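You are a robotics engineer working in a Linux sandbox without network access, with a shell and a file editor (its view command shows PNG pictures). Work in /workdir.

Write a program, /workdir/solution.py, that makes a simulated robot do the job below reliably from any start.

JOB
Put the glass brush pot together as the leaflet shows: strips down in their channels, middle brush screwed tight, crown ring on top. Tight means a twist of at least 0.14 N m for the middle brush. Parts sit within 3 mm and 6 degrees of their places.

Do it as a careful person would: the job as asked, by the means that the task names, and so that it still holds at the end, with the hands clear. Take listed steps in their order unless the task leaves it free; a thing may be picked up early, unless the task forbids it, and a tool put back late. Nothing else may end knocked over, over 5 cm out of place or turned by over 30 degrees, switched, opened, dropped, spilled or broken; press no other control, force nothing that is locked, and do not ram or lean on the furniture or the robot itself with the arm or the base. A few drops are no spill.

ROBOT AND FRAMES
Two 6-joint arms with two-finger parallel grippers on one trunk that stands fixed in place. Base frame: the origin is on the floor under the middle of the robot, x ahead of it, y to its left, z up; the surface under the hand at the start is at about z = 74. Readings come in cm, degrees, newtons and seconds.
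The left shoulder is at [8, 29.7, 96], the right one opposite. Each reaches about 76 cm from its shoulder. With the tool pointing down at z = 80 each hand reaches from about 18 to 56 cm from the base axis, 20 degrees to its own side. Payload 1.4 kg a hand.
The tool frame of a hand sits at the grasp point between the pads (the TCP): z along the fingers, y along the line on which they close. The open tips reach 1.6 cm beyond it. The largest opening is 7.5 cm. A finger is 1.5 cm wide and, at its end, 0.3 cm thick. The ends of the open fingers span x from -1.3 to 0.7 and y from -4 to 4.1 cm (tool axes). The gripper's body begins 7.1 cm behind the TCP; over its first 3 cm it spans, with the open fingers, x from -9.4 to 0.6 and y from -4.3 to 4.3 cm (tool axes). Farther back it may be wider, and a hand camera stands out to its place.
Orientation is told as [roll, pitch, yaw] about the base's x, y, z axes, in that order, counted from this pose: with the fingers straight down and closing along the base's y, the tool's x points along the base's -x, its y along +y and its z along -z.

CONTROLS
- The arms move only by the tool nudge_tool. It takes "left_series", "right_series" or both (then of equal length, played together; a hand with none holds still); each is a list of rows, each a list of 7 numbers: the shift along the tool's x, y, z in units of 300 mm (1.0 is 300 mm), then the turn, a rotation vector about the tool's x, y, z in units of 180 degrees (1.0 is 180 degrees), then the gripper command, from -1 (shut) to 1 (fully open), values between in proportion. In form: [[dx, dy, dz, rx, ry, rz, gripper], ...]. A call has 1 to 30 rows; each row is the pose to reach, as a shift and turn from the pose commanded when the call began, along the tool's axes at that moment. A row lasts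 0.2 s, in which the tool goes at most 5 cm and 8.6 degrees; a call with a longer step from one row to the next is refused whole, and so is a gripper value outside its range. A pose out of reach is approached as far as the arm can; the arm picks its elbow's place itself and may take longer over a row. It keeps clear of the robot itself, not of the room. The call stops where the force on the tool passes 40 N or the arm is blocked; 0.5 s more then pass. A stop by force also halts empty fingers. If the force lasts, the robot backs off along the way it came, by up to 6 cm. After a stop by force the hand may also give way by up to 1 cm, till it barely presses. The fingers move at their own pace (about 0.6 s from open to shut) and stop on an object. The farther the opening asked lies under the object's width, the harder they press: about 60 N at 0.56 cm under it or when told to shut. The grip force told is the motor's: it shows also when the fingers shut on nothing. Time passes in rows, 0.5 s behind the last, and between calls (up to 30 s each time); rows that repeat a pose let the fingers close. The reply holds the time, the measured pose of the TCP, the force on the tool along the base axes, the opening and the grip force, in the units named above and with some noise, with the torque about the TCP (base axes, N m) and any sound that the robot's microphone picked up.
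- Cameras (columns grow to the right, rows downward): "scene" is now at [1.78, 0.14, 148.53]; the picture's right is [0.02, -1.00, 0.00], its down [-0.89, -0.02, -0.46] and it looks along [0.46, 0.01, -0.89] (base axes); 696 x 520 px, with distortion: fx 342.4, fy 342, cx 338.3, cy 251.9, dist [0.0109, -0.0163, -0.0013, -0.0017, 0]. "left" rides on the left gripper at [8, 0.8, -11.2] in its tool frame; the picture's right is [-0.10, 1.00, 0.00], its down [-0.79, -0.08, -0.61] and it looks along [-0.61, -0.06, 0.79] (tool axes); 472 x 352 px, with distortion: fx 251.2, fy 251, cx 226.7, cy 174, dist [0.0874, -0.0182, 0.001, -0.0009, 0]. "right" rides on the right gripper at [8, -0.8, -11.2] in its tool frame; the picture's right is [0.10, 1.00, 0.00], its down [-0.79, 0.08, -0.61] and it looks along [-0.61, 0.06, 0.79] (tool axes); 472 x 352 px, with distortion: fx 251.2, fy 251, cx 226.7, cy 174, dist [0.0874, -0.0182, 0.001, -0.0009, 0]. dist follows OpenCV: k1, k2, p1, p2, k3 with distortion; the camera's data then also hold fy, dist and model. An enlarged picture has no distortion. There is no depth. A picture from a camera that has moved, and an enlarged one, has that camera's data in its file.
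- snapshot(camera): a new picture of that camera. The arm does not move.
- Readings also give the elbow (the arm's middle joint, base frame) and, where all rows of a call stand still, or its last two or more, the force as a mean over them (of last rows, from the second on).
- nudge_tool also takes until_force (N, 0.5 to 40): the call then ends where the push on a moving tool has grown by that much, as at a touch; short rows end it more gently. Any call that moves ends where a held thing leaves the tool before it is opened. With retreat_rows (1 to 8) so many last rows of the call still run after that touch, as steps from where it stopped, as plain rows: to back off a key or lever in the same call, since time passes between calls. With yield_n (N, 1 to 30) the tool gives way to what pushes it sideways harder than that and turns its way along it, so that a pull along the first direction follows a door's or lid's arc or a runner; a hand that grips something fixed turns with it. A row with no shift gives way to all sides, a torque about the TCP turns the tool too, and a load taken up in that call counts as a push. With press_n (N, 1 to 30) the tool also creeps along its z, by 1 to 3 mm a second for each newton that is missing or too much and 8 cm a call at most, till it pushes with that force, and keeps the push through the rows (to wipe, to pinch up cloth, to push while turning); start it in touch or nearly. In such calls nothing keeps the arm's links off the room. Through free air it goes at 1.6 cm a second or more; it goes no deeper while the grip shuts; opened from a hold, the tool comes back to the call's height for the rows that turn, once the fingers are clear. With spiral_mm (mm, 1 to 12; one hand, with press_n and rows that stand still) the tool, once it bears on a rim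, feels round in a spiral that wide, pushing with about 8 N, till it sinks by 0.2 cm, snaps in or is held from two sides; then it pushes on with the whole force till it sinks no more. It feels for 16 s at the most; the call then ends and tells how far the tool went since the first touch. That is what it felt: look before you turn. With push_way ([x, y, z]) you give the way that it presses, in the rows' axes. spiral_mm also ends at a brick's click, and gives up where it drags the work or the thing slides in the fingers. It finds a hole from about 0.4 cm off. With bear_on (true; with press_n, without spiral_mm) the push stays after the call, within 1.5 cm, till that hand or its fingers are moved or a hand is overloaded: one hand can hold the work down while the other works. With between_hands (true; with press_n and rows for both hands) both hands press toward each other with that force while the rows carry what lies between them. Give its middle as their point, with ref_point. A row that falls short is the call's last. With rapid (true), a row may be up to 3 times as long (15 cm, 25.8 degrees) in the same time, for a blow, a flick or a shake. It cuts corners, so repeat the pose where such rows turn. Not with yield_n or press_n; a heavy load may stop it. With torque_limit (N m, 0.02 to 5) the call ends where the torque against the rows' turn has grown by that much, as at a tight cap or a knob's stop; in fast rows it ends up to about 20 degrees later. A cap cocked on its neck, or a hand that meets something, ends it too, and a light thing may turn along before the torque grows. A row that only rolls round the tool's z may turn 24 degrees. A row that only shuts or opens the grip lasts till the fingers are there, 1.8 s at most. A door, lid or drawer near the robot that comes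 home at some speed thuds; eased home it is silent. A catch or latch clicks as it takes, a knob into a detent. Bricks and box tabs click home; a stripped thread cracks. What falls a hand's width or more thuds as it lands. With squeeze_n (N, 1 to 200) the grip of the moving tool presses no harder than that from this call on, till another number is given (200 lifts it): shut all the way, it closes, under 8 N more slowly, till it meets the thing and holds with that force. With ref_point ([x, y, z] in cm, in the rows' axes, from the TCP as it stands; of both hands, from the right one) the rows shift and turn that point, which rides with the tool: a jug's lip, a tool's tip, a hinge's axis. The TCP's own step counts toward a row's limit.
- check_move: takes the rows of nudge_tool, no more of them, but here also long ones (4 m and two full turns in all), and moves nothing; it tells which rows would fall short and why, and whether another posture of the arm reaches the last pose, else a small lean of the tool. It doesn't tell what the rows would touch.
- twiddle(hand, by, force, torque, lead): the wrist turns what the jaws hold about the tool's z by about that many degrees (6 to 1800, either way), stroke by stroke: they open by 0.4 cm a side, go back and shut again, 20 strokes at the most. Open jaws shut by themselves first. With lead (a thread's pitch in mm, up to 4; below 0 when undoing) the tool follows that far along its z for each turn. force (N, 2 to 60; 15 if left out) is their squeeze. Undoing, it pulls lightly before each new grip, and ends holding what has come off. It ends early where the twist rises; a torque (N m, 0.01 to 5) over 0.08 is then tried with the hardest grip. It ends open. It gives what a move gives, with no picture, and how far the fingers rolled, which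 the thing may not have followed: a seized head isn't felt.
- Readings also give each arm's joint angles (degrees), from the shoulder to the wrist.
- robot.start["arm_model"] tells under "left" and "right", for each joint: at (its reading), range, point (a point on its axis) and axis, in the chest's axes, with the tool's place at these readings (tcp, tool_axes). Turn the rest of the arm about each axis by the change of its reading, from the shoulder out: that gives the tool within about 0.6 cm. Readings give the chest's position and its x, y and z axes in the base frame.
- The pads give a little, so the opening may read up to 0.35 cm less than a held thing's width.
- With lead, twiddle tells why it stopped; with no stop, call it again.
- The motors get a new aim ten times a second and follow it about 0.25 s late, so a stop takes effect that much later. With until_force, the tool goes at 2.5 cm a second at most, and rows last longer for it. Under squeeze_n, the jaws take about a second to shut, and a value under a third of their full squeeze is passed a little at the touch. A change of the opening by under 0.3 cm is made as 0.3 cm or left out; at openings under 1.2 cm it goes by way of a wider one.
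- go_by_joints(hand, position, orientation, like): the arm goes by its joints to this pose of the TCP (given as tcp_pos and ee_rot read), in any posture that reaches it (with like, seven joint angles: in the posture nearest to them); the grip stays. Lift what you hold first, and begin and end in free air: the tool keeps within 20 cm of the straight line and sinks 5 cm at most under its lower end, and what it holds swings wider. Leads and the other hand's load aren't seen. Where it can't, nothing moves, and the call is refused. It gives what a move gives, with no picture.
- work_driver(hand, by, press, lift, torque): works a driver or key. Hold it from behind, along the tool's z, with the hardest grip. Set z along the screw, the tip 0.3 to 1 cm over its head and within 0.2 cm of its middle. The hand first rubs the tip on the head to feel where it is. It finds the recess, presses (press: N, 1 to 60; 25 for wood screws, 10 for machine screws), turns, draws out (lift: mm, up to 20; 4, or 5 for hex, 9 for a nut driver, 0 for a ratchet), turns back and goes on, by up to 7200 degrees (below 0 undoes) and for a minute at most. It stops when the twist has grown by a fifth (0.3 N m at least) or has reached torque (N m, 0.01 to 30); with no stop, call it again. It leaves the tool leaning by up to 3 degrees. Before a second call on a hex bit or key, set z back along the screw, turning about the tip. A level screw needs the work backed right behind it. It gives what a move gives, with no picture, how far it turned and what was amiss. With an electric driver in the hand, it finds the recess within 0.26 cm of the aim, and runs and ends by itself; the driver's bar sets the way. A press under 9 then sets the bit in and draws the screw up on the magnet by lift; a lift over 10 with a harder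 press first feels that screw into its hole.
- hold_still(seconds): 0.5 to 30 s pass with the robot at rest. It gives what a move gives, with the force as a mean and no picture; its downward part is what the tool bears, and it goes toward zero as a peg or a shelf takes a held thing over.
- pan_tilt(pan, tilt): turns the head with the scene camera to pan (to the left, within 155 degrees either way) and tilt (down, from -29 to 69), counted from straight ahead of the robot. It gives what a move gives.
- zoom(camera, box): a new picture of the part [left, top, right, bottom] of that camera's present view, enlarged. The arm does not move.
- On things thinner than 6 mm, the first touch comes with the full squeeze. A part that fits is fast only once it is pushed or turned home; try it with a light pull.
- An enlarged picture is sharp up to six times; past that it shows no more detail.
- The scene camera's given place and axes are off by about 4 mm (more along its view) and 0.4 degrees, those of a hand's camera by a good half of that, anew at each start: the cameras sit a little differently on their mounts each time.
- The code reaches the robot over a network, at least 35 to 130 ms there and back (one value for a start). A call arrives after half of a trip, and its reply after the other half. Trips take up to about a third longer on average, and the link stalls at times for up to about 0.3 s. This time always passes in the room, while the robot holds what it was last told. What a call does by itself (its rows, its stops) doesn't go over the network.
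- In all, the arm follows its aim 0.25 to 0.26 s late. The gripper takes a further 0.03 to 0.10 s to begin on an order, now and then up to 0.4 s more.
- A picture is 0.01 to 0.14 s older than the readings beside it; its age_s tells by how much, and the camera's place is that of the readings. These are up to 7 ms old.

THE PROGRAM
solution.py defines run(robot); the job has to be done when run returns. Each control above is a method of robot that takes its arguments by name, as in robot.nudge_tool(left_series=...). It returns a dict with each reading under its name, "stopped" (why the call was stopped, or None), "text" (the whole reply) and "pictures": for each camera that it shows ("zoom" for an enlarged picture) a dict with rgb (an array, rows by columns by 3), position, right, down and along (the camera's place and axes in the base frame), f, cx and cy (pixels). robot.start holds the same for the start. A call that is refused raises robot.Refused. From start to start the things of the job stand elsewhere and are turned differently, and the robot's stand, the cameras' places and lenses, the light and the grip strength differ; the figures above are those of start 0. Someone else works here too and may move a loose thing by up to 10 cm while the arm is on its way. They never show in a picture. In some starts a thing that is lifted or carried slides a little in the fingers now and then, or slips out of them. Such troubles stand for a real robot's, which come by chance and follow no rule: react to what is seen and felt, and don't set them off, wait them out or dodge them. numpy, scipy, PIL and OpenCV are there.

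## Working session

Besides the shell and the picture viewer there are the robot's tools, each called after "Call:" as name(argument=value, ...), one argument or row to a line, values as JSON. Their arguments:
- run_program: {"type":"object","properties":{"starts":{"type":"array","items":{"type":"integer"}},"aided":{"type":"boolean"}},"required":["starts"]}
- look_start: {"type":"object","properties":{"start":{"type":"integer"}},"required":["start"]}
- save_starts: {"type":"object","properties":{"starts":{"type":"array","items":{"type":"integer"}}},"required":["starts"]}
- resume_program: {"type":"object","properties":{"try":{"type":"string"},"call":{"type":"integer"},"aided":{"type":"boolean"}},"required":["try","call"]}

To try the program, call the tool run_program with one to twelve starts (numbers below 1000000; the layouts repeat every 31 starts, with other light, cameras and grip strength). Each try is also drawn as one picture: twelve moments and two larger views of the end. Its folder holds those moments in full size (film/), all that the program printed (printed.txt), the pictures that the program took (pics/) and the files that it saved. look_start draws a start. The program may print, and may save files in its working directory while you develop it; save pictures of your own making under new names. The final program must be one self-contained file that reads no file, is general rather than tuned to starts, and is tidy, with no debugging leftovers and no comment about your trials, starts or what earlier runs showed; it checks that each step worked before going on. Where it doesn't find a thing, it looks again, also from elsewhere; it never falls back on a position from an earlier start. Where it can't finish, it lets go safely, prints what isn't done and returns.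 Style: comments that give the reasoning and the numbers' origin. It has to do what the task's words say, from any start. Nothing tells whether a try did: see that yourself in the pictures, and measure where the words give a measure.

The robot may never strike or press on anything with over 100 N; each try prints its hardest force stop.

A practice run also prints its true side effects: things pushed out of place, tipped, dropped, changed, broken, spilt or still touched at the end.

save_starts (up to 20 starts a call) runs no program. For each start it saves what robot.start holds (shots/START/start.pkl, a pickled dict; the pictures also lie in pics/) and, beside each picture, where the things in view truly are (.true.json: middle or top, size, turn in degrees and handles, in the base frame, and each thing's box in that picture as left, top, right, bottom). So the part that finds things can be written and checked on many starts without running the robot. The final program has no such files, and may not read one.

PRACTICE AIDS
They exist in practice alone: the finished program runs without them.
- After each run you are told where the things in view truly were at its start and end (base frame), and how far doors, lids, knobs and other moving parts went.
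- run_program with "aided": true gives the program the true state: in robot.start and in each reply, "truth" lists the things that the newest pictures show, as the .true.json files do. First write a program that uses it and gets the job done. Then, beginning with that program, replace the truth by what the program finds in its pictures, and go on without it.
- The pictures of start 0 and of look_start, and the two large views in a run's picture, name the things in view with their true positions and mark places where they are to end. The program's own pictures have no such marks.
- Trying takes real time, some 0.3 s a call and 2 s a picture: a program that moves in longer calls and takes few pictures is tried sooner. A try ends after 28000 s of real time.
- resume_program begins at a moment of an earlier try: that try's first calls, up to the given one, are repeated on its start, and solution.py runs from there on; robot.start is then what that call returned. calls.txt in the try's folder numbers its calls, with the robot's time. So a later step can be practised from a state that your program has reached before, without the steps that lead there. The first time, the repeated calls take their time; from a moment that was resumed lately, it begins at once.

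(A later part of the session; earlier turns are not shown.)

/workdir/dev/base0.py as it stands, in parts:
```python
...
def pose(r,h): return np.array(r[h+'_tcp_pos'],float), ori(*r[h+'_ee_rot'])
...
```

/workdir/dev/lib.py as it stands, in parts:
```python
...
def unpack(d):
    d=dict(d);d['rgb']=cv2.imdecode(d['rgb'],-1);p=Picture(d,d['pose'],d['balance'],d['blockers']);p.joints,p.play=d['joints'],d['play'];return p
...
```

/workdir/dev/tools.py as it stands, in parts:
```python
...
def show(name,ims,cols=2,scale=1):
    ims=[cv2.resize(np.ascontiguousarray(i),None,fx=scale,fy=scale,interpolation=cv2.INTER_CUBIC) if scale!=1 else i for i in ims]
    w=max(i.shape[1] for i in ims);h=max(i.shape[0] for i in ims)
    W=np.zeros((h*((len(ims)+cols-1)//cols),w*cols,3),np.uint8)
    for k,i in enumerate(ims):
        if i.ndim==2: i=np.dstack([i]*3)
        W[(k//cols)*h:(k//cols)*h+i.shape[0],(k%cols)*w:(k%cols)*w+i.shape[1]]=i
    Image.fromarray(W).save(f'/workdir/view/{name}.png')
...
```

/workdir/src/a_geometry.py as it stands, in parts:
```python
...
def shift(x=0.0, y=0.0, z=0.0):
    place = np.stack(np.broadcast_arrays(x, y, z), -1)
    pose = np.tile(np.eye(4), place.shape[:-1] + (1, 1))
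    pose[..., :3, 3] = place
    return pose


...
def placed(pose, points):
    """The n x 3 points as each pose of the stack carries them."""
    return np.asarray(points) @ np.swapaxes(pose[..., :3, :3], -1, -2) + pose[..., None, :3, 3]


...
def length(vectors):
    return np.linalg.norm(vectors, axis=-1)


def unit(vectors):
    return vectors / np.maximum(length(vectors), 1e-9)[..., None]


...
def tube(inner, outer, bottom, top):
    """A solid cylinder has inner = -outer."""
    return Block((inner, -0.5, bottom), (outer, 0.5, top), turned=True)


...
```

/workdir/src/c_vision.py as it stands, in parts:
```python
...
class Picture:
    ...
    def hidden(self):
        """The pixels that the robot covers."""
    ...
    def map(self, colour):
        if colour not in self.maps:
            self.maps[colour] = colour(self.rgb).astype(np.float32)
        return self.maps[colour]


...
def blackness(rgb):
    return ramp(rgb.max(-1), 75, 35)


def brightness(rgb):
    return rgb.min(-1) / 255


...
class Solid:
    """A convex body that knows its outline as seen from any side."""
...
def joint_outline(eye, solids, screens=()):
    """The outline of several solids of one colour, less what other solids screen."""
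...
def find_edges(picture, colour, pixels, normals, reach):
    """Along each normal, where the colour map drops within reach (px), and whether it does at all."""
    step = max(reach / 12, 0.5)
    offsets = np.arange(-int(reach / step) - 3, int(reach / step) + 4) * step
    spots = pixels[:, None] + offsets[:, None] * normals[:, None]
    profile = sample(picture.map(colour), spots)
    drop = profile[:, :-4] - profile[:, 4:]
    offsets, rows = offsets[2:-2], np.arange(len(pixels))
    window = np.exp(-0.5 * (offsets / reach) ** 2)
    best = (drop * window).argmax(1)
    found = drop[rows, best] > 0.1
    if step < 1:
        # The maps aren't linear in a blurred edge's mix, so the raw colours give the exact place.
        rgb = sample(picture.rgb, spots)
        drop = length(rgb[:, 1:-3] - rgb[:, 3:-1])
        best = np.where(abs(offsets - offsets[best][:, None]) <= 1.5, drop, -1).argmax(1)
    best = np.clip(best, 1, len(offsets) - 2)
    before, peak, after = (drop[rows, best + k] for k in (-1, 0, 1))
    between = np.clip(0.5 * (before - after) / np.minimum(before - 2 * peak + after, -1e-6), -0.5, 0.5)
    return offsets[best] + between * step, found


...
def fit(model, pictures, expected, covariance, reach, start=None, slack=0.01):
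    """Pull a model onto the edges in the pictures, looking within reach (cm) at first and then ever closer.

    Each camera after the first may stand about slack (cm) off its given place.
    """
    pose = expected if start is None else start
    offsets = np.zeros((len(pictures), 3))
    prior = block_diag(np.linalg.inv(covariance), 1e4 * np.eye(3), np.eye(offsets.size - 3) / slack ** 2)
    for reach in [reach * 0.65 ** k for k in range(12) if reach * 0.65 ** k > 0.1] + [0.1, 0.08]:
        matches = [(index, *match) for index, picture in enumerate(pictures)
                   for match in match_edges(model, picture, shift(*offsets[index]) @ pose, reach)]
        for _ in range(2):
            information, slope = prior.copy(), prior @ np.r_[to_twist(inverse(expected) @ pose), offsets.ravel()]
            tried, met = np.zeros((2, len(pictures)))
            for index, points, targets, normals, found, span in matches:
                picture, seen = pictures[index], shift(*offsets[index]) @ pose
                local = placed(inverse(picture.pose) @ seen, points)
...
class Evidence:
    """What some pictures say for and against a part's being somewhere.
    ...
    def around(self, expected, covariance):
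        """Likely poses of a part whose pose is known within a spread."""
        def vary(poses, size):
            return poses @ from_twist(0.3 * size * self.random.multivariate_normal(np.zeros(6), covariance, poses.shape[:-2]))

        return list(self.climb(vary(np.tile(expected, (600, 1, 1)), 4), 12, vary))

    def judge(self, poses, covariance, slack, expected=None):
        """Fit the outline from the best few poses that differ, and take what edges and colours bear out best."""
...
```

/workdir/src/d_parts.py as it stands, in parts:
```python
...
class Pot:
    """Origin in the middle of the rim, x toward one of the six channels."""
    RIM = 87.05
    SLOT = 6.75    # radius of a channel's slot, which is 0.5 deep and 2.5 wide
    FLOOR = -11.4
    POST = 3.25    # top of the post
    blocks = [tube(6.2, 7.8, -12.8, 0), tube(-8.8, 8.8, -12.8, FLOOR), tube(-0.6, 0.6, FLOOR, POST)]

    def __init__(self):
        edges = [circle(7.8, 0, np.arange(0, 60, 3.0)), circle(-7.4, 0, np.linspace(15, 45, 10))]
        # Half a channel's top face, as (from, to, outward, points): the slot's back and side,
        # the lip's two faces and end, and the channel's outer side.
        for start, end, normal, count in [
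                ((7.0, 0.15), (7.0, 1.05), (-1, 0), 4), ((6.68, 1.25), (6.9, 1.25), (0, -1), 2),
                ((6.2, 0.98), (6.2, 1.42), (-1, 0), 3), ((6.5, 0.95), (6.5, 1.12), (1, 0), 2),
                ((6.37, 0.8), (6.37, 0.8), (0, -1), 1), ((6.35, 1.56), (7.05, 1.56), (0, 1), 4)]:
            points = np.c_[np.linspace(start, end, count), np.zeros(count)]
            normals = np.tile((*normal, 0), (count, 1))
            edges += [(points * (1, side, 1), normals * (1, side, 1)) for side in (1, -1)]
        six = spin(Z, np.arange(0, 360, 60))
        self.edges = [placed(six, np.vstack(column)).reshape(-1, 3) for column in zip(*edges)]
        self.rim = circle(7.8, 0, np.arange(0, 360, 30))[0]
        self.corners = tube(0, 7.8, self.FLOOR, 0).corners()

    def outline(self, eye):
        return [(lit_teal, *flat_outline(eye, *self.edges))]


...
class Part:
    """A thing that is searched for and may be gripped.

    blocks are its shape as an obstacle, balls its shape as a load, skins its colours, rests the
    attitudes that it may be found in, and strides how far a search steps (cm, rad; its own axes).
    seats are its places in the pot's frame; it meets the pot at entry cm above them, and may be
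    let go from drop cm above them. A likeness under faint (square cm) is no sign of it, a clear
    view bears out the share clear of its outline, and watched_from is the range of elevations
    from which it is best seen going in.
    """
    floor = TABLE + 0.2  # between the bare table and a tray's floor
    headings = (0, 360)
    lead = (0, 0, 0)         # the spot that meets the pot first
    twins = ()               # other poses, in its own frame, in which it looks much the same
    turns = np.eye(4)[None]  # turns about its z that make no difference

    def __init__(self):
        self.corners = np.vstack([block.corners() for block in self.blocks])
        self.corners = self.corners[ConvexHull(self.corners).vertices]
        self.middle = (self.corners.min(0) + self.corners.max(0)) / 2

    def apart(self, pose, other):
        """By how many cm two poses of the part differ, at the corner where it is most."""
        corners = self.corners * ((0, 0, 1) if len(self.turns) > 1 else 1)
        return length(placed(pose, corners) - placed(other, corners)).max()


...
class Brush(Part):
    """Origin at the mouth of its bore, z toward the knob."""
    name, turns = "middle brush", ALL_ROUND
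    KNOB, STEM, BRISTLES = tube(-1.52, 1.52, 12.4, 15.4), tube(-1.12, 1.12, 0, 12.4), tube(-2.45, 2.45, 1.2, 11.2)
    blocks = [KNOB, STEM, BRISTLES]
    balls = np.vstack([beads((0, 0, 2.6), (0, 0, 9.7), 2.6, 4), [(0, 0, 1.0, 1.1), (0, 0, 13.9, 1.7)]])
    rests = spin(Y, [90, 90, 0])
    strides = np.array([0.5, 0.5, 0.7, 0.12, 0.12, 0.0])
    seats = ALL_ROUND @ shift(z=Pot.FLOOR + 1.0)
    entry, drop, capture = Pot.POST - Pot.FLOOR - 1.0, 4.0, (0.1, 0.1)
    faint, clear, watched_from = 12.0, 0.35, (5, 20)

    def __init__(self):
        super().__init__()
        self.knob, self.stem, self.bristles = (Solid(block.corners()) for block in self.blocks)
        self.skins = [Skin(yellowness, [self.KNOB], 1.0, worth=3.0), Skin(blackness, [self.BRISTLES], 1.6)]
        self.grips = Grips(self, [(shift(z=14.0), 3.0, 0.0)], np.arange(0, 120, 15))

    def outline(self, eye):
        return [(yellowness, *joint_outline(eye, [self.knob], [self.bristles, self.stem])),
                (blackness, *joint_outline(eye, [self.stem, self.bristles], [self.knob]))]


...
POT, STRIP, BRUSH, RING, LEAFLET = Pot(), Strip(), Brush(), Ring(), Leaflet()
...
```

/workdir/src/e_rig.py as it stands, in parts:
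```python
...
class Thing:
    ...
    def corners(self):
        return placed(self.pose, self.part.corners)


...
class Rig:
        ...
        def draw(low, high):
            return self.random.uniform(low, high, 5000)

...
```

```bash
cd /workdir && tail -n +3 runs/014_start14/trace.txt | grep -v "  reach" | cut -c1-260
```

```text
[41 t52 r95 c9] located BRUSH [ 41.89 -32.37  82.5 ] z [0.01 0.02 1.  ] x [-0.72 -0.69  0.02] share 0.48 like 39.03
[47 t61 r117 c12] located RING [ 53.96 -42.37  76.04] z [0. 0. 1.] x [-0.27  0.96 -0.  ] share 0.69 like 100.60
[49 t66 r125 c14] TAKE right BRUSH [ 42.02 -33.22  83.35] w3.0 z13.9 lean60 open 5.40 q [-21.   7.  41. -80.  49.  49.]
[51 t70 r131 c14]   recog BRUSH [ 0.12 -0.4  -0.91] [ 0.  -1.9 -1.1] share 0.50 [67.] like 27.30 sd [0.14 0.05 0.02]
[54 t75 r137 c14]   gap 3.00
[55 t76 r140 c14] LINE UP right [50.19 -8.65 76.65] q [ 40.  25. -17. -45. -52. -43.]
[60 t87 r166 c16] cal left 6 before [ 0.06  0.13 -0.03] [-0.2 -0.1 -0.1] after [ 0.    0.06 -0.01] [-0.1 -0.  -0.1]
[62 t87 r169 c16]   recog BRUSH [-0.57 -0.04  0.08] [ 1.2  1.9 -1.2] share 0.31 [64. 15.] like 22.04 sd [0.02 0.03 0.01]
[62 t87 r169 c16] miss [-0.52 -0.25  1.51] [ 1.1   1.79 -0.85]
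[69 t93 r182 c17]   recog BRUSH [-0.2  -0.16 -0.  ] [-0.2  0.7  0.2] share 0.43 [93. 10.] like 21.08 sd [0.02 0.04 0.01]
[69 t93 r182 c17] miss [-0.22 -0.11  0.01] [-0.1   0.86  0.4 ]
[74 t96 r193 c17]   recog BRUSH [ 0.07 -0.17  0.01] [-0.6  0.  -1. ] share 0.44 [94. 12.] like 22.97 sd [0.02 0.03 0.01]
[74 t96 r193 c17] miss [ 0.13 -0.16 -0.06] [-0.54 -0.14 -0.91]
[77 t98 r199 c18]   recog BRUSH [-0.06 -0.16  0.02] [-0.8  0.2 -0.6] share 0.47 [94. 17.] like 24.39 sd [0.02 0.03 0.01]
[77 t98 r199 c18] miss [-0.01 -0.2  -0.05] [-0.88 -0.09 -0.92]
[80 t100 r206 c18]   recog BRUSH [-0.02 -0.05  0.  ] [-0.5 -0.  -1. ] share 0.44 [97. 12.] like 25.12 sd [0.02 0.04 0.01]
[80 t100 r206 c18] miss [-0.06 -0.03 -0.1 ] [-0.61  0.08 -1.31]
[80 t100 r206 c18] truth [([50.1, -8.7, 98.1], -163.0, 0, [90.4, 105.8])] [([50.4, -8.3, 82.1], -122.0, 0, [74.0, 90.3]), ([83.5, -10.4, 87.3], -91.0, 0, [74.0, 100.5])]
[83 t102 r213 c18] lowered to 12 release 0.00 [-0.23 -0.38 12.32] [-0.63  0.38  0.21] F [0.5 1.7 0.5] T [ 0.01  0.02 -0.02] [([50.4, -8.4, 96.5], -162.0, 0, [88.8, 104.2])]
[86 t106 r223 c18] lowered to 8 release 0.00 [-0.17 -0.4   8.27] [-0.91  0.46  0.36] F [1.5 0.9 0.4] T [-0.02 -0.05 -0.01] [([50.3, -8.4, 92.4], -162.0, 0, [84.7, 100.1])]
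[89 t109 r231 c18] lowered to 4 release 0.00 [-0.13 -0.38  4.29] [-0.66  0.05 -0.09] F [-0.1 -0.3  0.3] T [ 0.   -0.13  0.04] [([50.3, -8.3, 88.4], -162.0, 0, [80.7, 96.1])]
[92 t111 r239 c18] lowered to 2.50 release 0.00 [-0.14 -0.4   2.82] [-0.9   0.24  0.01] F [1.2 0.3 0.9] T [ 0.05 -0.01  0.03] [([50.3, -8.3, 87.0], -162.0, 1, [79.3, 94.7])]
[95 t113 r246 c18] lowered to 1.50 release 0.00 [-0.2  -0.33  1.64] [-0.81  0.36  0.05] F [0.6 1.  0.1] T [ 0.04 -0.04  0.01] [([50.3, -8.3, 85.8], -162.0, 0, [78.1, 93.5])]
[98 t114 r253 c18] lowered to 0.70 release 0.00 [-0.23 -0.23  0.72] [-0.29  0.11 -0.14] F [-3.6 -4.8 -1.2] T [ 0.05 -0.29  0.03] [([50.4, -8.3, 84.9], -162.0, 0, [77.2, 92.6])]
[101 t116 r260 c18] lowered to 0 release 0.00 [-0.21 -0.27  0.35] [-0.53  0.27 -0.2 ] F [1.9 1.4 1.3] T [-0.04 -0.16  0.05] [([50.3, -8.3, 84.5], -162.0, 0, [76.8, 92.2])]
[105 t119 r267 c18] released [([50.4, -8.3, 83.9], -161.0, 0, [76.2, 91.5])]
[107 t119 r269 c19]   recog BRUSH [ 0.04  0.03 -0.35] [-0.7  0.2  0. ] share 0.32 [37.  0.] like 6.95 sd [0.06 0.09 0.02]
[107 t119 r269 c19] dz -0.35
[111 t128 r281 c19] STROKE right 13 [ 16.  41. -21. -35.  40.  65.] [ 37.  39. -17. -40. -43. -61.] lean 45.00
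[118 t145 r315 c19] stroke 0 limit 0.20 stop None turned -119.74 z 90.51 gap 3.03 gripF None F [-7.4 -6.  -0.9] T0 [ 0.03 -0.18  0.01] T [-0.1   0.03  0.  ] [([50.4, -8.3, 83.8], 78.0, 0, [76.2, 91.5])]
[125 t162 r348 c20] stroke 1 limit 0.20 stop None turned -119.78 z 90.54 gap 3.12 gripF None F [-1.3 -2.1  0. ] T0 [ 0.01  0.02 -0.01] T [-0.12  0.06  0.02] [([50.4, -8.3, 83.8], -41.0, 0, [76.1, 91.5])]
[131 t179 r378 c20] stroke 2 limit 0.20 stop None turned -119.84 z 90.45 gap 3.15 gripF None F [-7.4 -7.5 -0.2] T0 [ 0.06 -0.14 -0.06] T [ 0.17 -0.12  0.1 ] [([50.4, -8.3, 83.7], -161.0, 0, [76.1, 91.4])]
[137 t195 r406 c20] stroke 3 limit 0.20 stop None turned -119.43 z 90.37 gap 3.06 gripF None F [-1.5 -2.1  0.4] T0 [ 0.03  0.01 -0.02] T [-0.14  0.11  0.09] [([50.4, -8.3, 83.7], 79.0, 0, [76.0, 91.4])]
[143 t212 r439 c20] stroke 4 limit 0.20 stop None turned -119.68 z 90.32 gap 3.12 gripF None F [-5.6 -6.  -0.8] T0 [-0.02  0.1  -0.01] T [-0.16 -0.05  0.11] [([50.4, -8.3, 83.7], -39.0, 0, [76.0, 91.3])]
[150 t230 r473 c20] stroke 5 limit 0.20 stop None turned -119.91 z 90.34 gap 3.15 gripF None F [-5.7 -6.4 -1.5] T0 [ 0.01 -0.02  0.02] T [-0.07 -0.06  0.07] [([50.4, -8.3, 83.6], -159.0, 0, [75.9, 91.3])]
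[156 t248 r506 c20] stroke 6 limit 0.20 stop None turned -119.89 z 90.26 gap 3.06 gripF None F [-4.9 -6.9 -2.3] T0 [-0.01 -0.21 -0.03] T [-0.28  0.05  0.08] [([50.4, -8.3, 83.6], 79.0, 0, [75.9, 91.3])]
[163 t265 r534 c20] stroke 7 limit 0.20 stop None turned -119.74 z 90.41 gap 3.12 gripF None F [-2.2 -2.7 -1.3] T0 [-0.07  0.03  0.03] T [ 0.1  -0.06  0.06] [([50.4, -8.3, 83.5], -39.0, 0, [75.9, 91.2])]
[168 t282 r560 c20]    ! nudge_tool stopped in row 26 (right hand): the torque grew by the amount asked; the commanded pose is now the measured one 
[169 t282 r562 c20] stroke 8 limit 0.20 stop stopped in row 26 (right hand): the torque grew by the amount asked; the commanded pose is now the measured one turned -115.23 z 90.26 gap 3.15 gripF None F [0.7 1.3 0.4] T0 [ 0.06 -0.07 -0.03] T [ 0.03  0.15 -0.15]
[175 t293 r575 c20]    ! nudge_tool stopped in row 3 (right hand): the torque grew by the amount asked; the commanded pose is now the measured one 
[176 t293 r577 c20] stroke 9 limit 0.20 stop stopped in row 3 (right hand): the torque grew by the amount asked; the commanded pose is now the measured one turned -1.51 z 90.29 gap 3.12 gripF None F [-4.1 -0.3 -0.6] T0 [ 0.04 -0.13 -0.06] T [-0.02  0.03 -0.18]
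[181 t300 r586 c20]    ! nudge_tool stopped in row 3 (right hand): the torque grew by the amount asked; the commanded pose is now the measured one 
[182 t300 r588 c20] stroke 10 limit 0.20 stop stopped in row 3 (right hand): the torque grew by the amount asked; the commanded pose is now the measured one turned -1.27 z 90.18 gap 3.09 gripF None F [-2.2 -0.7  0.6] T0 [-0.1  -0.07 -0.04] T [ 0.06  0.09 -0.01
[193 t315 r609 c24] located RING [ 53.91 -42.33  76.09] z [0.01 0.   1.  ] x [-0.89 -0.45  0.01] share 0.61 like 110.92
[193 t315 r610 c24] TAKE right RING [ 54.05 -42.43  76.27] w2.9 z-0.9 lean30 open 5.30 q [ -3.  57. -21. -58. -21. -35.]
[195 t320 r614 c24]   recog RING [ 0.14 -0.03  0.05] [-0.3  1.   0. ] share 0.61 [120.] like 56.50 sd [0.01 0.02 0.02]
[198 t324 r619 c24]   gap 2.79
[199 t326 r621 c25] LINE UP right [50.19 -8.65 89.25] q [ 36.  38. -20. -45. -11. -15.]
[203 t336 r645 c27] cal left 7 before [-0.1   0.05  0.07] [ 0.2 -0.3 -0.2] after [-0.04  0.02  0.02] [ 0.2 -0.2 -0.2]
[205 t336 r649 c28]   recog RING [ 0.08 -0.08 -0.23] [ 1.2 -0.2 -0.3] share 0.50 [69. 56.] like 27.66 sd [0.02 0.02 0.02]
[205 t336 r649 c28] miss [ 0.13 -0.21  1.55] [ 0.56  0.03 -0.02]
[208 t339 r656 c29]   recog RING [-0.01  0.04 -0.09] [0.3 0.  0.1] share 0.52 [73. 57.] like 29.92 sd [0.02 0.02 0.02]
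[208 t339 r656 c29] miss [-0.03  0.06 -0.1 ] [0.6  0.05 0.16]
[208 t339 r656 c29] truth [([50.3, -8.1, 90.8], -42.0, 0, [89.2, 92.4])] [([50.4, -8.3, 82.1], -122.0, 0, [74.0, 90.3]), ([83.5, -10.4, 87.3], -91.0, 0, [74.0, 100.5])]
[211 t341 r663 c29] lowered to 1.50 release 0.00 [0.04 0.   1.42] [-0.08 -0.47 -0.18] F [-8.3 -6.6 -3.3] T [ 0.11 -0.02  0.07] [([50.3, -8.2, 89.3], -42.0, 1, [87.6, 91.0])]
[214 t343 r668 c29] lowered to 0.50 release 0.00 [-0.15  0.06  0.64] [0.02 0.13 0.04] F [ 0.7 -0.1 -0.1] T [0.02 0.05 0.01] [([50.3, -8.0, 88.5], -42.0, 1, [86.9, 90.2])]
[217 t345 r674 c29] lowered to 0 release 0.00 [ 0.04  0.02 -0.05] [ 0.24 -0.17 -0.05] F [ 2.   1.1 -0.6] T [-0.01  0.06  0.01] [([50.3, -8.2, 87.8], -42.0, 1, [86.2, 89.5])]
[220 t346 r680 c29] lowered to -0.70 release 0.00 [ 0.04 -0.01 -0.57] [ 0.31 -0.05 -0.02] F [ 0.   0.  -0.7] T [0.06 0.03 0.02] [([50.3, -8.2, 87.3], -42.0, 1, [85.7, 89.0])]
[223 t348 r685 c29] lowered to -1.50 release 0.00 [ 0.01  0.02 -1.41] [ 0.28  0.03 -0.04] F [3.2 3.3 1.3] T [0.   0.09 0.  ] [([50.3, -8.2, 86.5], -42.0, 0, [84.9, 88.1])]
[226 t350 r691 c29] lowered to -2.20 release 0.00 [-0.09  0.06 -1.93] [0.25 0.12 0.05] F [-7.6 -5.1  0.3] T [ 0.02 -0.04 -0.04] [([50.4, -8.2, 86.0], -42.0, 0, [84.4, 87.6])]
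[230 t353 r697 c29] released [([50.4, -8.2, 85.9], -42.0, 0, [84.4, 87.5])]
[233 t360 r707 c29] done
```

```bash
cd /workdir && for s in 3 12 2; do echo == $s; tail -n +3 runs/014_start$s/trace.txt | grep -v "^  File\|^    " | cut -c1-200; done
```

```text
== 3
[38 t47 r89 c9] located BRUSH [ 26.73 -26.53  76.63] z [ 0.18  0.98 -0.04] x [ 0.1  -0.06 -0.99] share 0.36 like 61.22
[43 t54 r106 c13] located RING [ 51.22 -26.69  75.88] z [ 0.01 -0.01  1.  ] x [-0.87 -0.49  0.  ] share 0.61 like 139.50
[45 t59 r114 c14] TAKE right BRUSH [ 26.51 -26.65  76.98] w3.0 z13.9 lean75 open 5.40 q [ 50.  25.  49. -72. -28.  24.]
[47 t63 r120 c14]   recog BRUSH [-0.3  -0.14  0.08] [-0.   3.3 -0. ] share 0.39 [53.] like 28.95 sd [0.23 0.08 0.03]
[48 t65 r122 c14]   reach right 1 calls, off [-0.19 -0.04  0.01] 0.49 F [-0.4  0.1  1.8]
[50 t67 r125 c14]   reach right 2 calls, off [ 0.08  0.07 -0.01] 0.30 F [-1.2 -2.3  3.4]
[51 t69 r128 c14]   gap 3.06
[52 t71 r133 c14] LINE UP right [47.47  0.96 76.65] q [ 52.  18.   6. -86. -55. -26.]
[56 t81 r159 c16] cal left 6 before [ 0.16  0.16 -0.02] [-0.2  0.   0.3] after [0.04 0.06 0.01] [-0.1  0.   0.2]
[58 t81 r163 c17]   recog BRUSH [ 1.11 -0.88  0.76] [-2.1 -6.   0.2] share 0.35 [58.  0.] like 12.28 sd [0.03 0.17 0.03]
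[58 t81 r163 c17] miss [ 0.91 -0.76  2.59] [-2.14 -5.77  0.11]
[65 t89 r181 c17]   reach right 7 calls, off [ 0.14 -0.05  0.36] 0.82 F [0.8 1.1 4.3]
[67 t89 r183 c17]   recog BRUSH [0.18 0.12 0.02] [ 1.6 -1.3  0.3] share 0.43 [83.  0.] like 11.62 sd [0.03 0.15 0.02]
[67 t89 r183 c17] miss [0.47 0.1  0.39] [ 1.85 -2.01 -0.06]
[74 t96 r199 c17]   reach right 7 calls, off [0.03 0.1  0.24] 0.69 F [-0.2 -0.6  2.8]
[76 t96 r202 c18]   recog BRUSH [0.09 0.42 0.12] [ 1.8 -0.4  0.4] share 0.40 [77.  0.] like 9.74 sd [0.03 0.16 0.02]
[76 t96 r202 c18] miss [0.25 0.61 0.36] [ 2.19 -0.92  0.15]
[83 t102 r219 c18]   reach right 7 calls, off [-0.01  0.25  0.27] 0.85 F [-2.9 -3.8  4.9]
[85 t102 r222 c18]   recog BRUSH [0.04 0.1  0.07] [ 0.8 -0.1  0.5] share 0.38 [70.  0.] like 9.49 sd [0.03 0.21 0.03]
[85 t102 r222 c18] miss [0.22 0.49 0.34] [ 1.45 -0.72  0.6 ]
[92 t109 r240 c18]   reach right 7 calls, off [0.   0.14 0.24] 0.52 F [-0.2  1.8  8.7]
[94 t109 r243 c19]   recog BRUSH [ 0.21 -1.4   0.75] [-1.7 -0.8 -0.2] share 0.30 [54.  0.] like 11.09 sd [0.04 0.27 0.03]
[94 t109 r243 c19] miss [ 0.31 -1.18  0.98] [-1.28 -1.09 -0.07]
[101 t116 r261 c19]   reach right 7 calls, off [ 0.08 -0.34  0.71] 1.22 F [ 0.5  0.1 16.2]
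[103 t116 r263 c19]   recog BRUSH [ 0.19 -0.3   0.18] [ 0.9 -0.   0.3] share 0.36 [65.  0.] like 11.20 sd [0.03 0.23 0.03]
[103 t116 r263 c19] miss [ 0.33 -0.81  0.93] [ 0.15 -0.79 -0.35]
[109 t122 r281 c19]    ! nudge_tool stopped in row 1 (right hand): the arm was blocked; the commanded pose is now the measured one 
[109 t122 r281 c19]   reach right 6 calls, off [ 0.34 -0.72  1.69] 3.51 F [1.2 1.2 0.9]
[109 t122 r281 c19] Traceback (most recent call last):
<run_path>.Setback: the right arm is held back

[109 t122 r281 c19] done
== 12
[40 t51 r93 c10] located BRUSH [ 36.57 -37.97  77.03] z [ 0.26  0.96 -0.13] x [-0.02 -0.13 -0.99] share 0.31 like 60.80
[45 t57 r106 c13] located RING [ 57.81 -41.79  75.69] z [0.01 0.   1.  ] x [ 0.72  0.7  -0.01] share 0.43 like 112.91
[47 t62 r116 c15] located RING [ 57.84 -41.81  75.65] z [0.01 0.   1.  ] x [ 0.3  -0.95 -0.  ] share 0.57 like 122.73
[49 t67 r124 c16] TAKE right BRUSH [ 36.87 -38.12  76.87] w3.0 z13.9 lean75 open 5.40 q [ 18.  31.  41. -81. -28.  57.]
[51 t70 r129 c16]   recog BRUSH [ 0.42 -0.39  0.04] [-2.2 -1.7 -0.3] share 0.33 [47.] like 25.44 sd [0.22 0.08 0.02]
[52 t72 r131 c17]   reach right 1 calls, off [-0.06  0.27  0.13] 0.36 F [-2.4  1.1  1.6]
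[54 t74 r134 c17]   reach right 2 calls, off [ 0.02 -0.01 -0.09] 0.23 F [ 0.5  0.6 -0.4]
[55 t75 r137 c17]   gap 2.99
[56 t77 r140 c17] LINE UP right [59.92 -6.85 76.65] q [  30.   20.    7. -104.  -22.   -7.]
[61 t87 r165 c18] cal left 6 before [ 0.08  0.19 -0.04] [ 0.1 -0.2 -0.2] after [ 0.03  0.08 -0.01] [-0.  -0.1 -0.1]
[63 t87 r169 c19]   recog BRUSH [0.26 0.03 0.03] [-0.1  0.5 -0.1] share 0.14 [13. 17.] like 19.74 sd [0.06 0.04 0.03]
[63 t87 r169 c19] Traceback (most recent call last):
<run_path>.Setback: the middle brush isn't where the hand should hold it

[63 t87 r169 c19] done
== 2
[40 t51 r96 c10] located BRUSH [ 37.08 -37.34  81.78] z [ 0.21 -0.31  0.93] x [-0.44  0.82  0.37] share 0.28 like 22.15
[42 t56 r108 c12] located BRUSH [ 37.14 -37.44  82.34] z [ 0.13 -0.22  0.97] x [-0.36 -0.92 -0.16] share 0.31 like 23.64
[47 t64 r123 c15] located RING [ 50.08 -49.4   75.85] z [0.01 0.   1.  ] x [ 0.38 -0.93 -0.  ] share 0.56 like 102.99
[49 t67 r130 c16] TAKE right BRUSH [ 37.29 -37.85  82.57] w3.0 z13.9 lean60 open 5.40 q [  1.  13.  26. -43. -46. -72.]
[51 t70 r134 c16]   recog BRUSH [-0.38 -0.32 -0.28] [-1.7  2.7  0. ] share 0.37 [50.] like 26.80 sd [0.13 0.09 0.02]
[52 t72 r136 c16]   reach right 1 calls, off [ 0.03 -0.29 -0.01] 0.51 F [1.7 0.5 0.6]
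[53 t74 r138 c16]   reach right 1 calls, off [0.07 0.08 0.02] 0.46 F [-0.4  0.3  0.7]
[54 t75 r140 c16]   gap 3.01
[55 t77 r143 c16] LINE UP right [ 52.57 -20.02  76.65] q [  5.   4.  14. -75.  23.  19.]
[60 t88 r172 c19] cal left 6 before [-0.09 -0.09  0.13] [-0.1 -0.  -0.2] after [-0.04 -0.04  0.08] [-0.1  0.  -0.1]
[62 t88 r177 c19]   recog BRUSH [ 1.55  0.83 -0.47] [ 5.  -4.7  0.4] share 0.15 [19. 17.] like 23.91 sd [0.03 0.05 0.02]
[62 t88 r177 c19] Traceback (most recent call last):
<run_path>.Setback: the middle brush isn't where the hand should hold it

[62 t88 r177 c19] done
```

```bash
cd /workdir && cat > /tmp/a.py <<'E'
from dev.lib import *
ims=[]
for r,k in (('014_start14',2),('014_start3',2),('014_start12',1),('014_start2',1)):
    e=[e for e in log(r) if e['kind']=='recognise' and e['part']=='BRUSH'][k]
    for p in e['pictures']:
        p=unpack(p);im=draw(p,[(BRUSH,e['pose'])],1);ims.append(cv2.resize(im,(560,418)))
show('a',ims,4)
for r in('013_start0','013_start13','013_start14','013_start3'):
    d=[]
    for e in log(r):
        if e['kind']=='recognise' and len(e['pictures'])==2 and e['pose'][2,2]>.99:
            c=placed(e['pose'],[(1.35,0,6.5)])[0];T=np.array([t['centre'] for t in e['truth'] if t['name']=='brush strip']);t=T[length(T-c).argmin()];d.append(c-t)
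    print(r,np.median(d,0))
E
./py /tmp/a.py
```

```text
013_start0 [0.39 0.13 0.02]
013_start13 [0.02 0.07 0.08]
013_start14 [-0.17 -0.43  0.08]
013_start3 [0.39 0.05 0.03]
```

View /workdir/view/a.png

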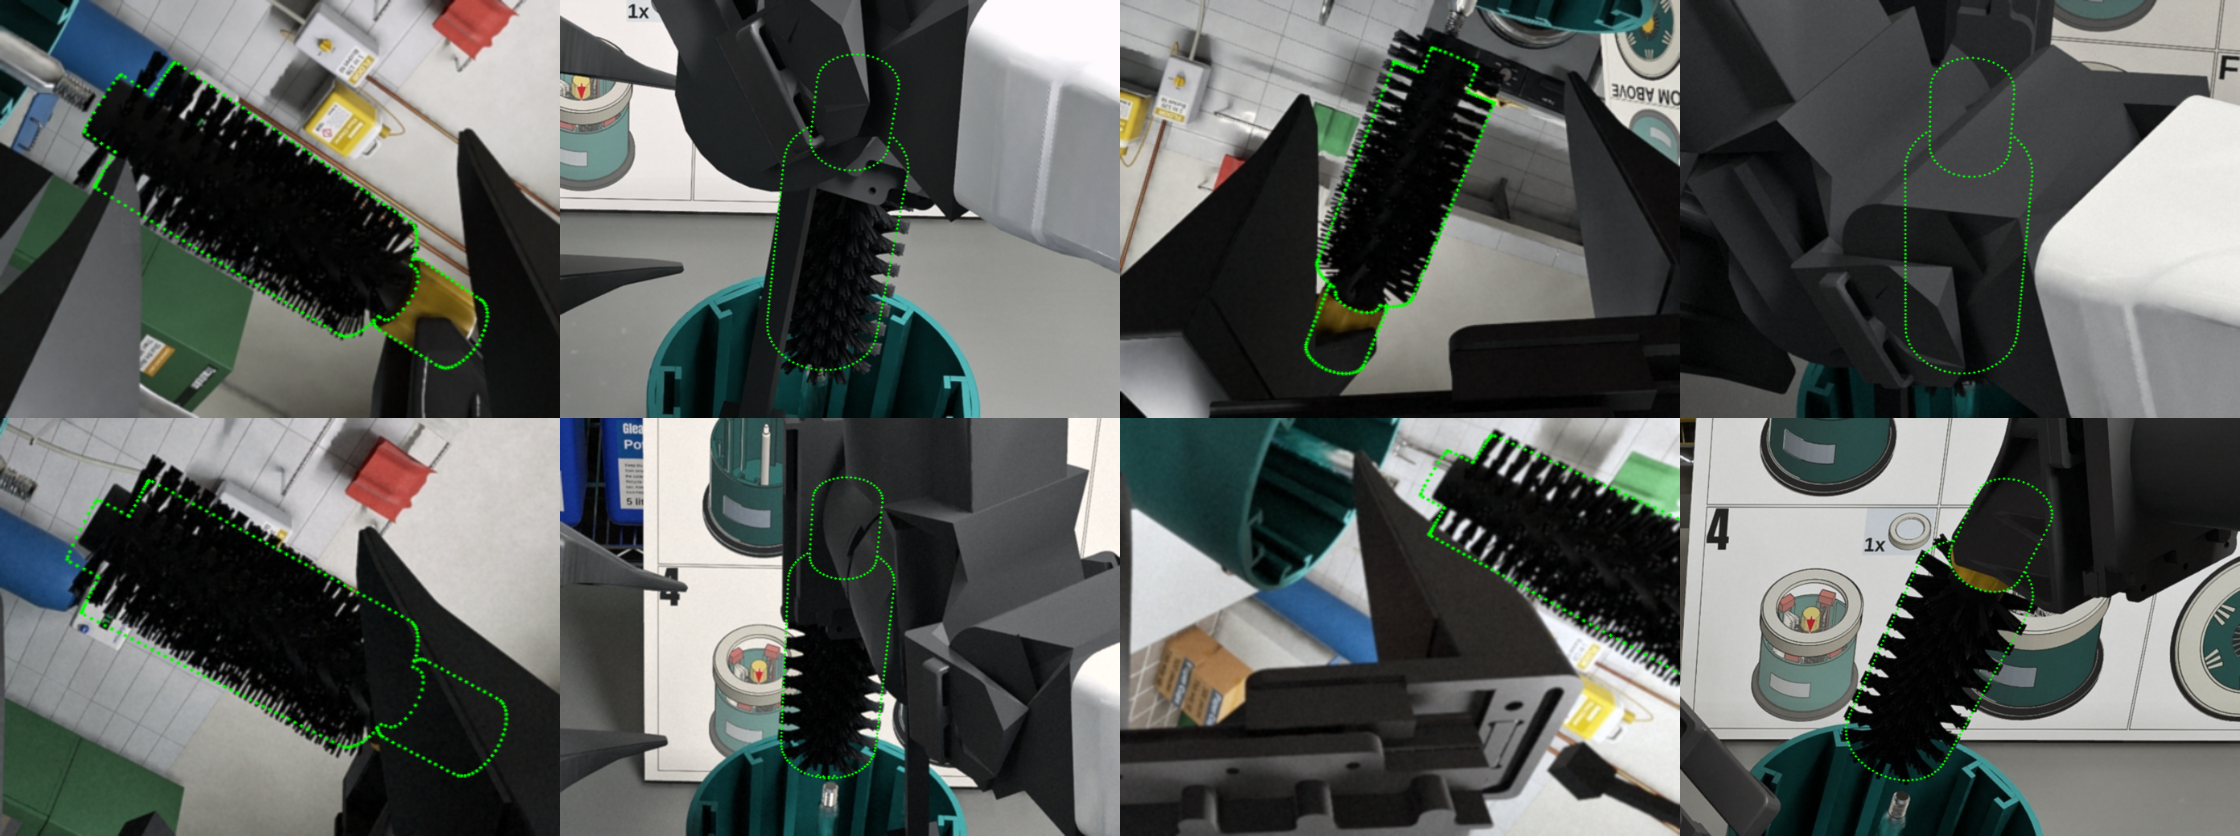

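```bash
cd /workdir && grep "stroke [89]\|stroke 10" runs/014_start14/trace.txt | sed 's/.*turned/turned/'; cat runs/014_start14/printed.txt | tail; cat > /tmp/ed.py <<'E'
from dev.ed import *
sub('c','''def brightness(rgb):''','''def bushiness(rgb):
    """Black, with the gaps between the middle brush's tufts filled: about 10 px in an enlarged picture of it."""
    return cv2.morphologyEx(blackness(rgb), cv2.MORPH_CLOSE, cv2.getStructuringElement(cv2.MORPH_ELLIPSE, (19, 19)))


def brightness(rgb):''')
sub('c','''    if step < 1:
''','''    if step < 1 and colour is not bushiness:
''')
sub('c','''    for reach in [reach * 0.65 ** k for k in range(12) if reach * 0.65 ** k > 0.1] + [0.1, 0.08]:''',
'''    for reach in [reach * 0.65 ** k for k in range(12) if reach * 0.65 ** k > model.grain] + [model.grain] * 2:''')
sub('c','''looking within reach (cm) at first and then ever closer.''','''looking within reach (cm) at first and its grain at last.''')
sub('d','''    POST = 3.25    # top of the post
''','''    POST = 3.2     # top of the post
    grain = 0.09
''')
sub('d','''    RIM = 87.05
''','''    RIM = 87.1
''')
sub('d','''    headings = (0, 360)
''','''    headings = (0, 360)
    grain = 0.09             # how closely its outline follows the model's
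''')
sub('d','''    faint, clear, watched_from = 12.0, 0.35, (5, 20)
''','''    faint, clear, grain, watched_from = 12.0, 0.6, 0.25, (5, 30)
''')
sub('d','''                (blackness, *joint_outline(eye, [self.stem, self.bristles], [self.knob]))]''','''                (bushiness, *joint_outline(eye, [self.stem, self.bristles], [self.knob]))]''')
E
./py /tmp/ed.py; cat > /tmp/a.py <<'E'
from dev.lib import *
ims=[]
for r,k in (('014_start14',2),('014_start3',2),('014_start12',1),('014_start2',1)):
    e=[e for e in log(r) if e['kind']=='recognise' and e['part']=='BRUSH'][k]
    P=[unpack(p) for p in e['pictures']]
    ev=Evidence(BRUSH,P,[p.hidden() for p in P]);f=ev.judge([e['expected']]+ev.around(e['expected'],e['covariance'])[:3],e['covariance'],.01,e['expected'])
    c=placed(f.pose,[BRUSH.middle])[0];t=[t for t in e['truth'] if t['name']=='middle brush'][0];pt=[t for t in e['truth'] if t['name']=='brush pot'][0]
    print(r,f.share,f.counts,'err',c-t['centre']-np.r_[e['bench']['pot'][:2,3]-pt['centre'][:2],0],'tilt',np.degrees(np.arccos(f.pose[2,2])),t['tilt'],'sight',unit(c-P[0].eye))
    for p in P:
        im=draw(p,[(BRUSH,f.pose)],1,im=np.uint8(np.clip(p.rgb,0,255)*.7+p.map(bushiness)[...,None]*(70,0,0)));ims.append(cv2.resize(im,(480,360)))
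show('a',ims,4)
E
./py /tmp/a.py
```

```text
turned -115.23 z 90.26 gap 3.15 gripF None F [0.7 1.3 0.4] T0 [ 0.06 -0.07 -0.03] T [ 0.03  0.15 -0.15] [([50.4, -8.3, 83.5], -155.0, 0, [75.8, 91.2])]
turned -1.51 z 90.29 gap 3.12 gripF None F [-4.1 -0.3 -0.6] T0 [ 0.04 -0.13 -0.06] T [-0.02  0.03 -0.18] [([50.4, -8.3, 83.5], -156.0, 0, [75.8, 91.2])]
turned -1.27 z 90.18 gap 3.09 gripF None F [-2.2 -0.7  0.6] T0 [-0.1  -0.07 -0.04] T [ 0.06  0.09 -0.01] [([50.4, -8.3, 83.5], -159.0, 0, [75.8, 91.2])]
014_start14 0.5806451612903226 [121.  23.] err [0.13 0.17 0.19] tilt 2.9284355386233356 2 sight [-0.55 -0.8   0.24]
014_start3 0.5055555555555555 [91.  0.] err [-0.12  0.63  0.19] tilt 4.22526567652028 2 sight [ 0.15 -0.96  0.23]
014_start12 0.5180180180180181 [67. 48.] err [ 0.01  0.19 -0.45] tilt 5.1507677472029805 6 sight [-0.45 -0.86  0.24]
014_start2 0.4549019607843137 [58. 58.] err [ 0.26  0.05 -0.38] tilt 8.017299715434607 8 sight [-0.17 -0.97  0.16]
```

View /workdir/view/a.png

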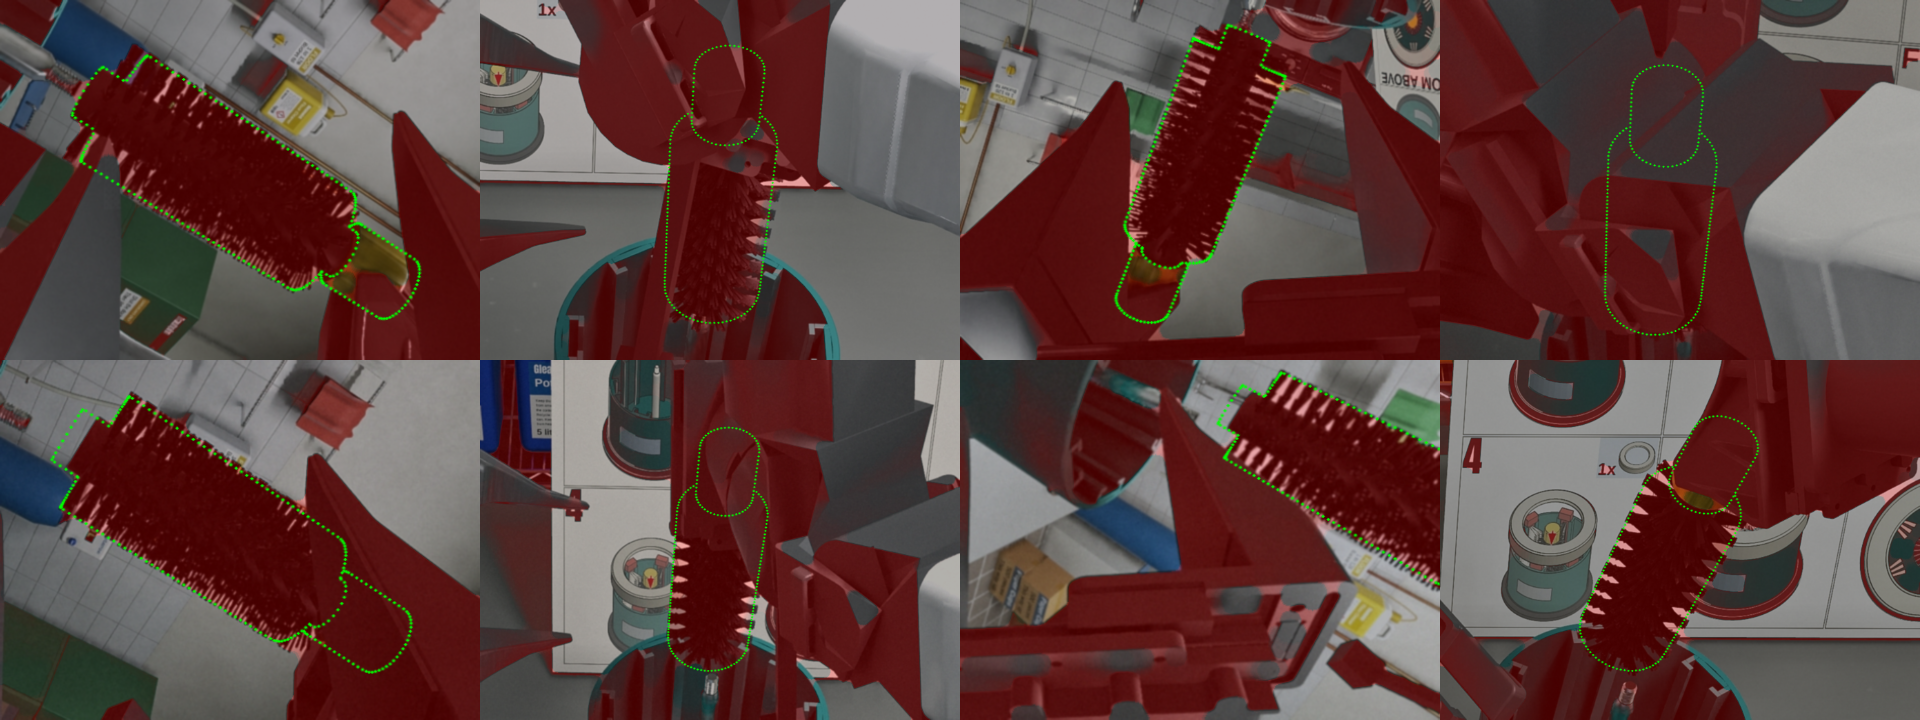

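```bash
cd /workdir && cat > /tmp/a.py <<'E'
from dev.lib import *
E=[]
for r in('014_start14','014_start3','014_start12','014_start2'):
    L=[e for e in log(r) if e['kind']=='recognise' and e['part']=='BRUSH' and len(e['pictures'])==2 and e['pose'][2,3]>85]
    for e in L[:3]: e['P']=[unpack(p) for p in e['pictures']];E.append(e)
def test(R,z0,z1,rs,v=False):
    BRUSH.bristles=Solid(tube(-R,R,z0,z1).corners());BRUSH.stem=Solid(tube(-rs,rs,0,12.4).corners());S=[];D=[]
    for e in E:
        f=max((fit(BRUSH,e['P'],e['expected'],e['covariance'],.5,e['pose']@shift(z=z)) for z in(0,.4)),key=lambda f:f.count)
        c=placed(f.pose,[BRUSH.middle])[0];t=[t for t in e['truth'] if t['name']=='middle brush'][0];pt=[t for t in e['truth'] if t['name']=='brush pot'][0]
        d=c-t['centre']-np.r_[e['bench']['pot'][:2,3]-pt['centre'][:2],0];S.append(f.share);D.append(np.r_[d@unit(c-e['P'][0].eye),d[2]])
    print(R,z0,z1,rs,'share %.3f'%np.mean(S),'depth',np.array(D)[:,0],'z',np.array(D)[:,1])
for R in(2.45,2.55,2.62): 
  for z0 in(.7,.85,1.0): test(R,z0,11.3,1.12)
for z1 in(11.1,11.5,11.7): test(2.55,.85,z1,1.12)
for rs in(1.05,1.2): test(2.55,.85,11.3,rs)
E
./py /tmp/a.py
```

```text
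2.45 0.7 11.3 1.12 share 0.611 depth [-0.2  -0.17 -0.29 -0.35 -0.59 -0.32 -0.13 -0.06] z [0.21 0.17 0.09 0.05 0.16 0.2  0.06 0.07]
2.45 0.85 11.3 1.12 share 0.551 depth [-0.2  -0.27 -0.36 -0.3  -0.59 -0.18 -0.17 -0.07] z [ 0.21  0.11  0.    0.11  0.17  0.32 -0.1  -0.05]
2.45 1.0 11.3 1.12 share 0.539 depth [-0.22 -0.19 -0.25 -0.32 -0.57 -0.18 -0.23 -0.05] z [ 0.22  0.17  0.09  0.12  0.19  0.32 -0.25  0.15]
2.55 0.7 11.3 1.12 share 0.613 depth [-0.13 -0.12 -0.12  0.13  0.28  0.59 -0.04 -0.01] z [0.2  0.15 0.09 0.13 0.61 0.64 0.07 0.06]
2.55 0.85 11.3 1.12 share 0.593 depth [-0.12 -0.17 -0.17  0.16  0.19  0.64 -0.08 -0.03] z [ 0.21  0.08  0.01  0.16  0.49  0.72 -0.09 -0.06]
2.55 1.0 11.3 1.12 share 0.565 depth [-0.13 -0.11 -0.09  0.21  0.22  0.54 -0.14 -0.04] z [ 0.21  0.17  0.09  0.21  0.56  0.6  -0.25 -0.16]
2.62 0.7 11.3 1.12 share 0.557 depth [-0.12 -0.16 -0.11  0.67  0.62  0.93  0.05  0.04] z [0.2  0.17 0.1  0.39 0.62 0.71 0.1  0.07]
2.62 0.85 11.3 1.12 share 0.535 depth [-0.1  -0.22 -0.13  0.72  0.62  1.25 -0.    0.01] z [ 0.2   0.08  0.09  0.42  0.62  1.07 -0.06 -0.07]
2.62 1.0 11.3 1.12 share 0.524 depth [-0.12 -0.15 -0.11  0.7   0.66  1.09 -0.05 -0.01] z [ 0.21  0.18  0.11  0.38  0.64  0.82 -0.22 -0.19]
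2.55 0.85 11.1 1.12 share 0.581 depth [-0.16 -0.17 -0.26  0.34  0.19  0.65 -0.09 -0.03] z [ 0.22  0.19  0.05  0.47  0.5   0.69 -0.09 -0.06]
2.55 0.85 11.5 1.12 share 0.582 depth [-0.16 -0.15 -0.13  0.27  0.21  0.62 -0.08 -0.02] z [ 0.22  0.04 -0.03  0.12  0.56  0.71 -0.09 -0.06]
2.55 0.85 11.7 1.12 share 0.573 depth [-0.09 -0.17 -0.24  0.32  0.23  0.57 -0.09 -0.02] z [ 0.2   0.17  0.07  0.07  0.47  0.59 -0.09 -0.07]
2.55 0.85 11.3 1.05 share 0.584 depth [-0.11 -0.17 -0.19  0.15  0.2   0.63 -0.08 -0.03] z [ 0.2   0.08 -0.    0.12  0.56  0.7  -0.09 -0.06]
2.55 0.85 11.3 1.2 share 0.597 depth [-0.11 -0.18 -0.17  0.22  0.2   0.53 -0.09 -0.03] z [ 0.23  0.08  0.02  0.2   0.47  0.57 -0.09 -0.06]
```

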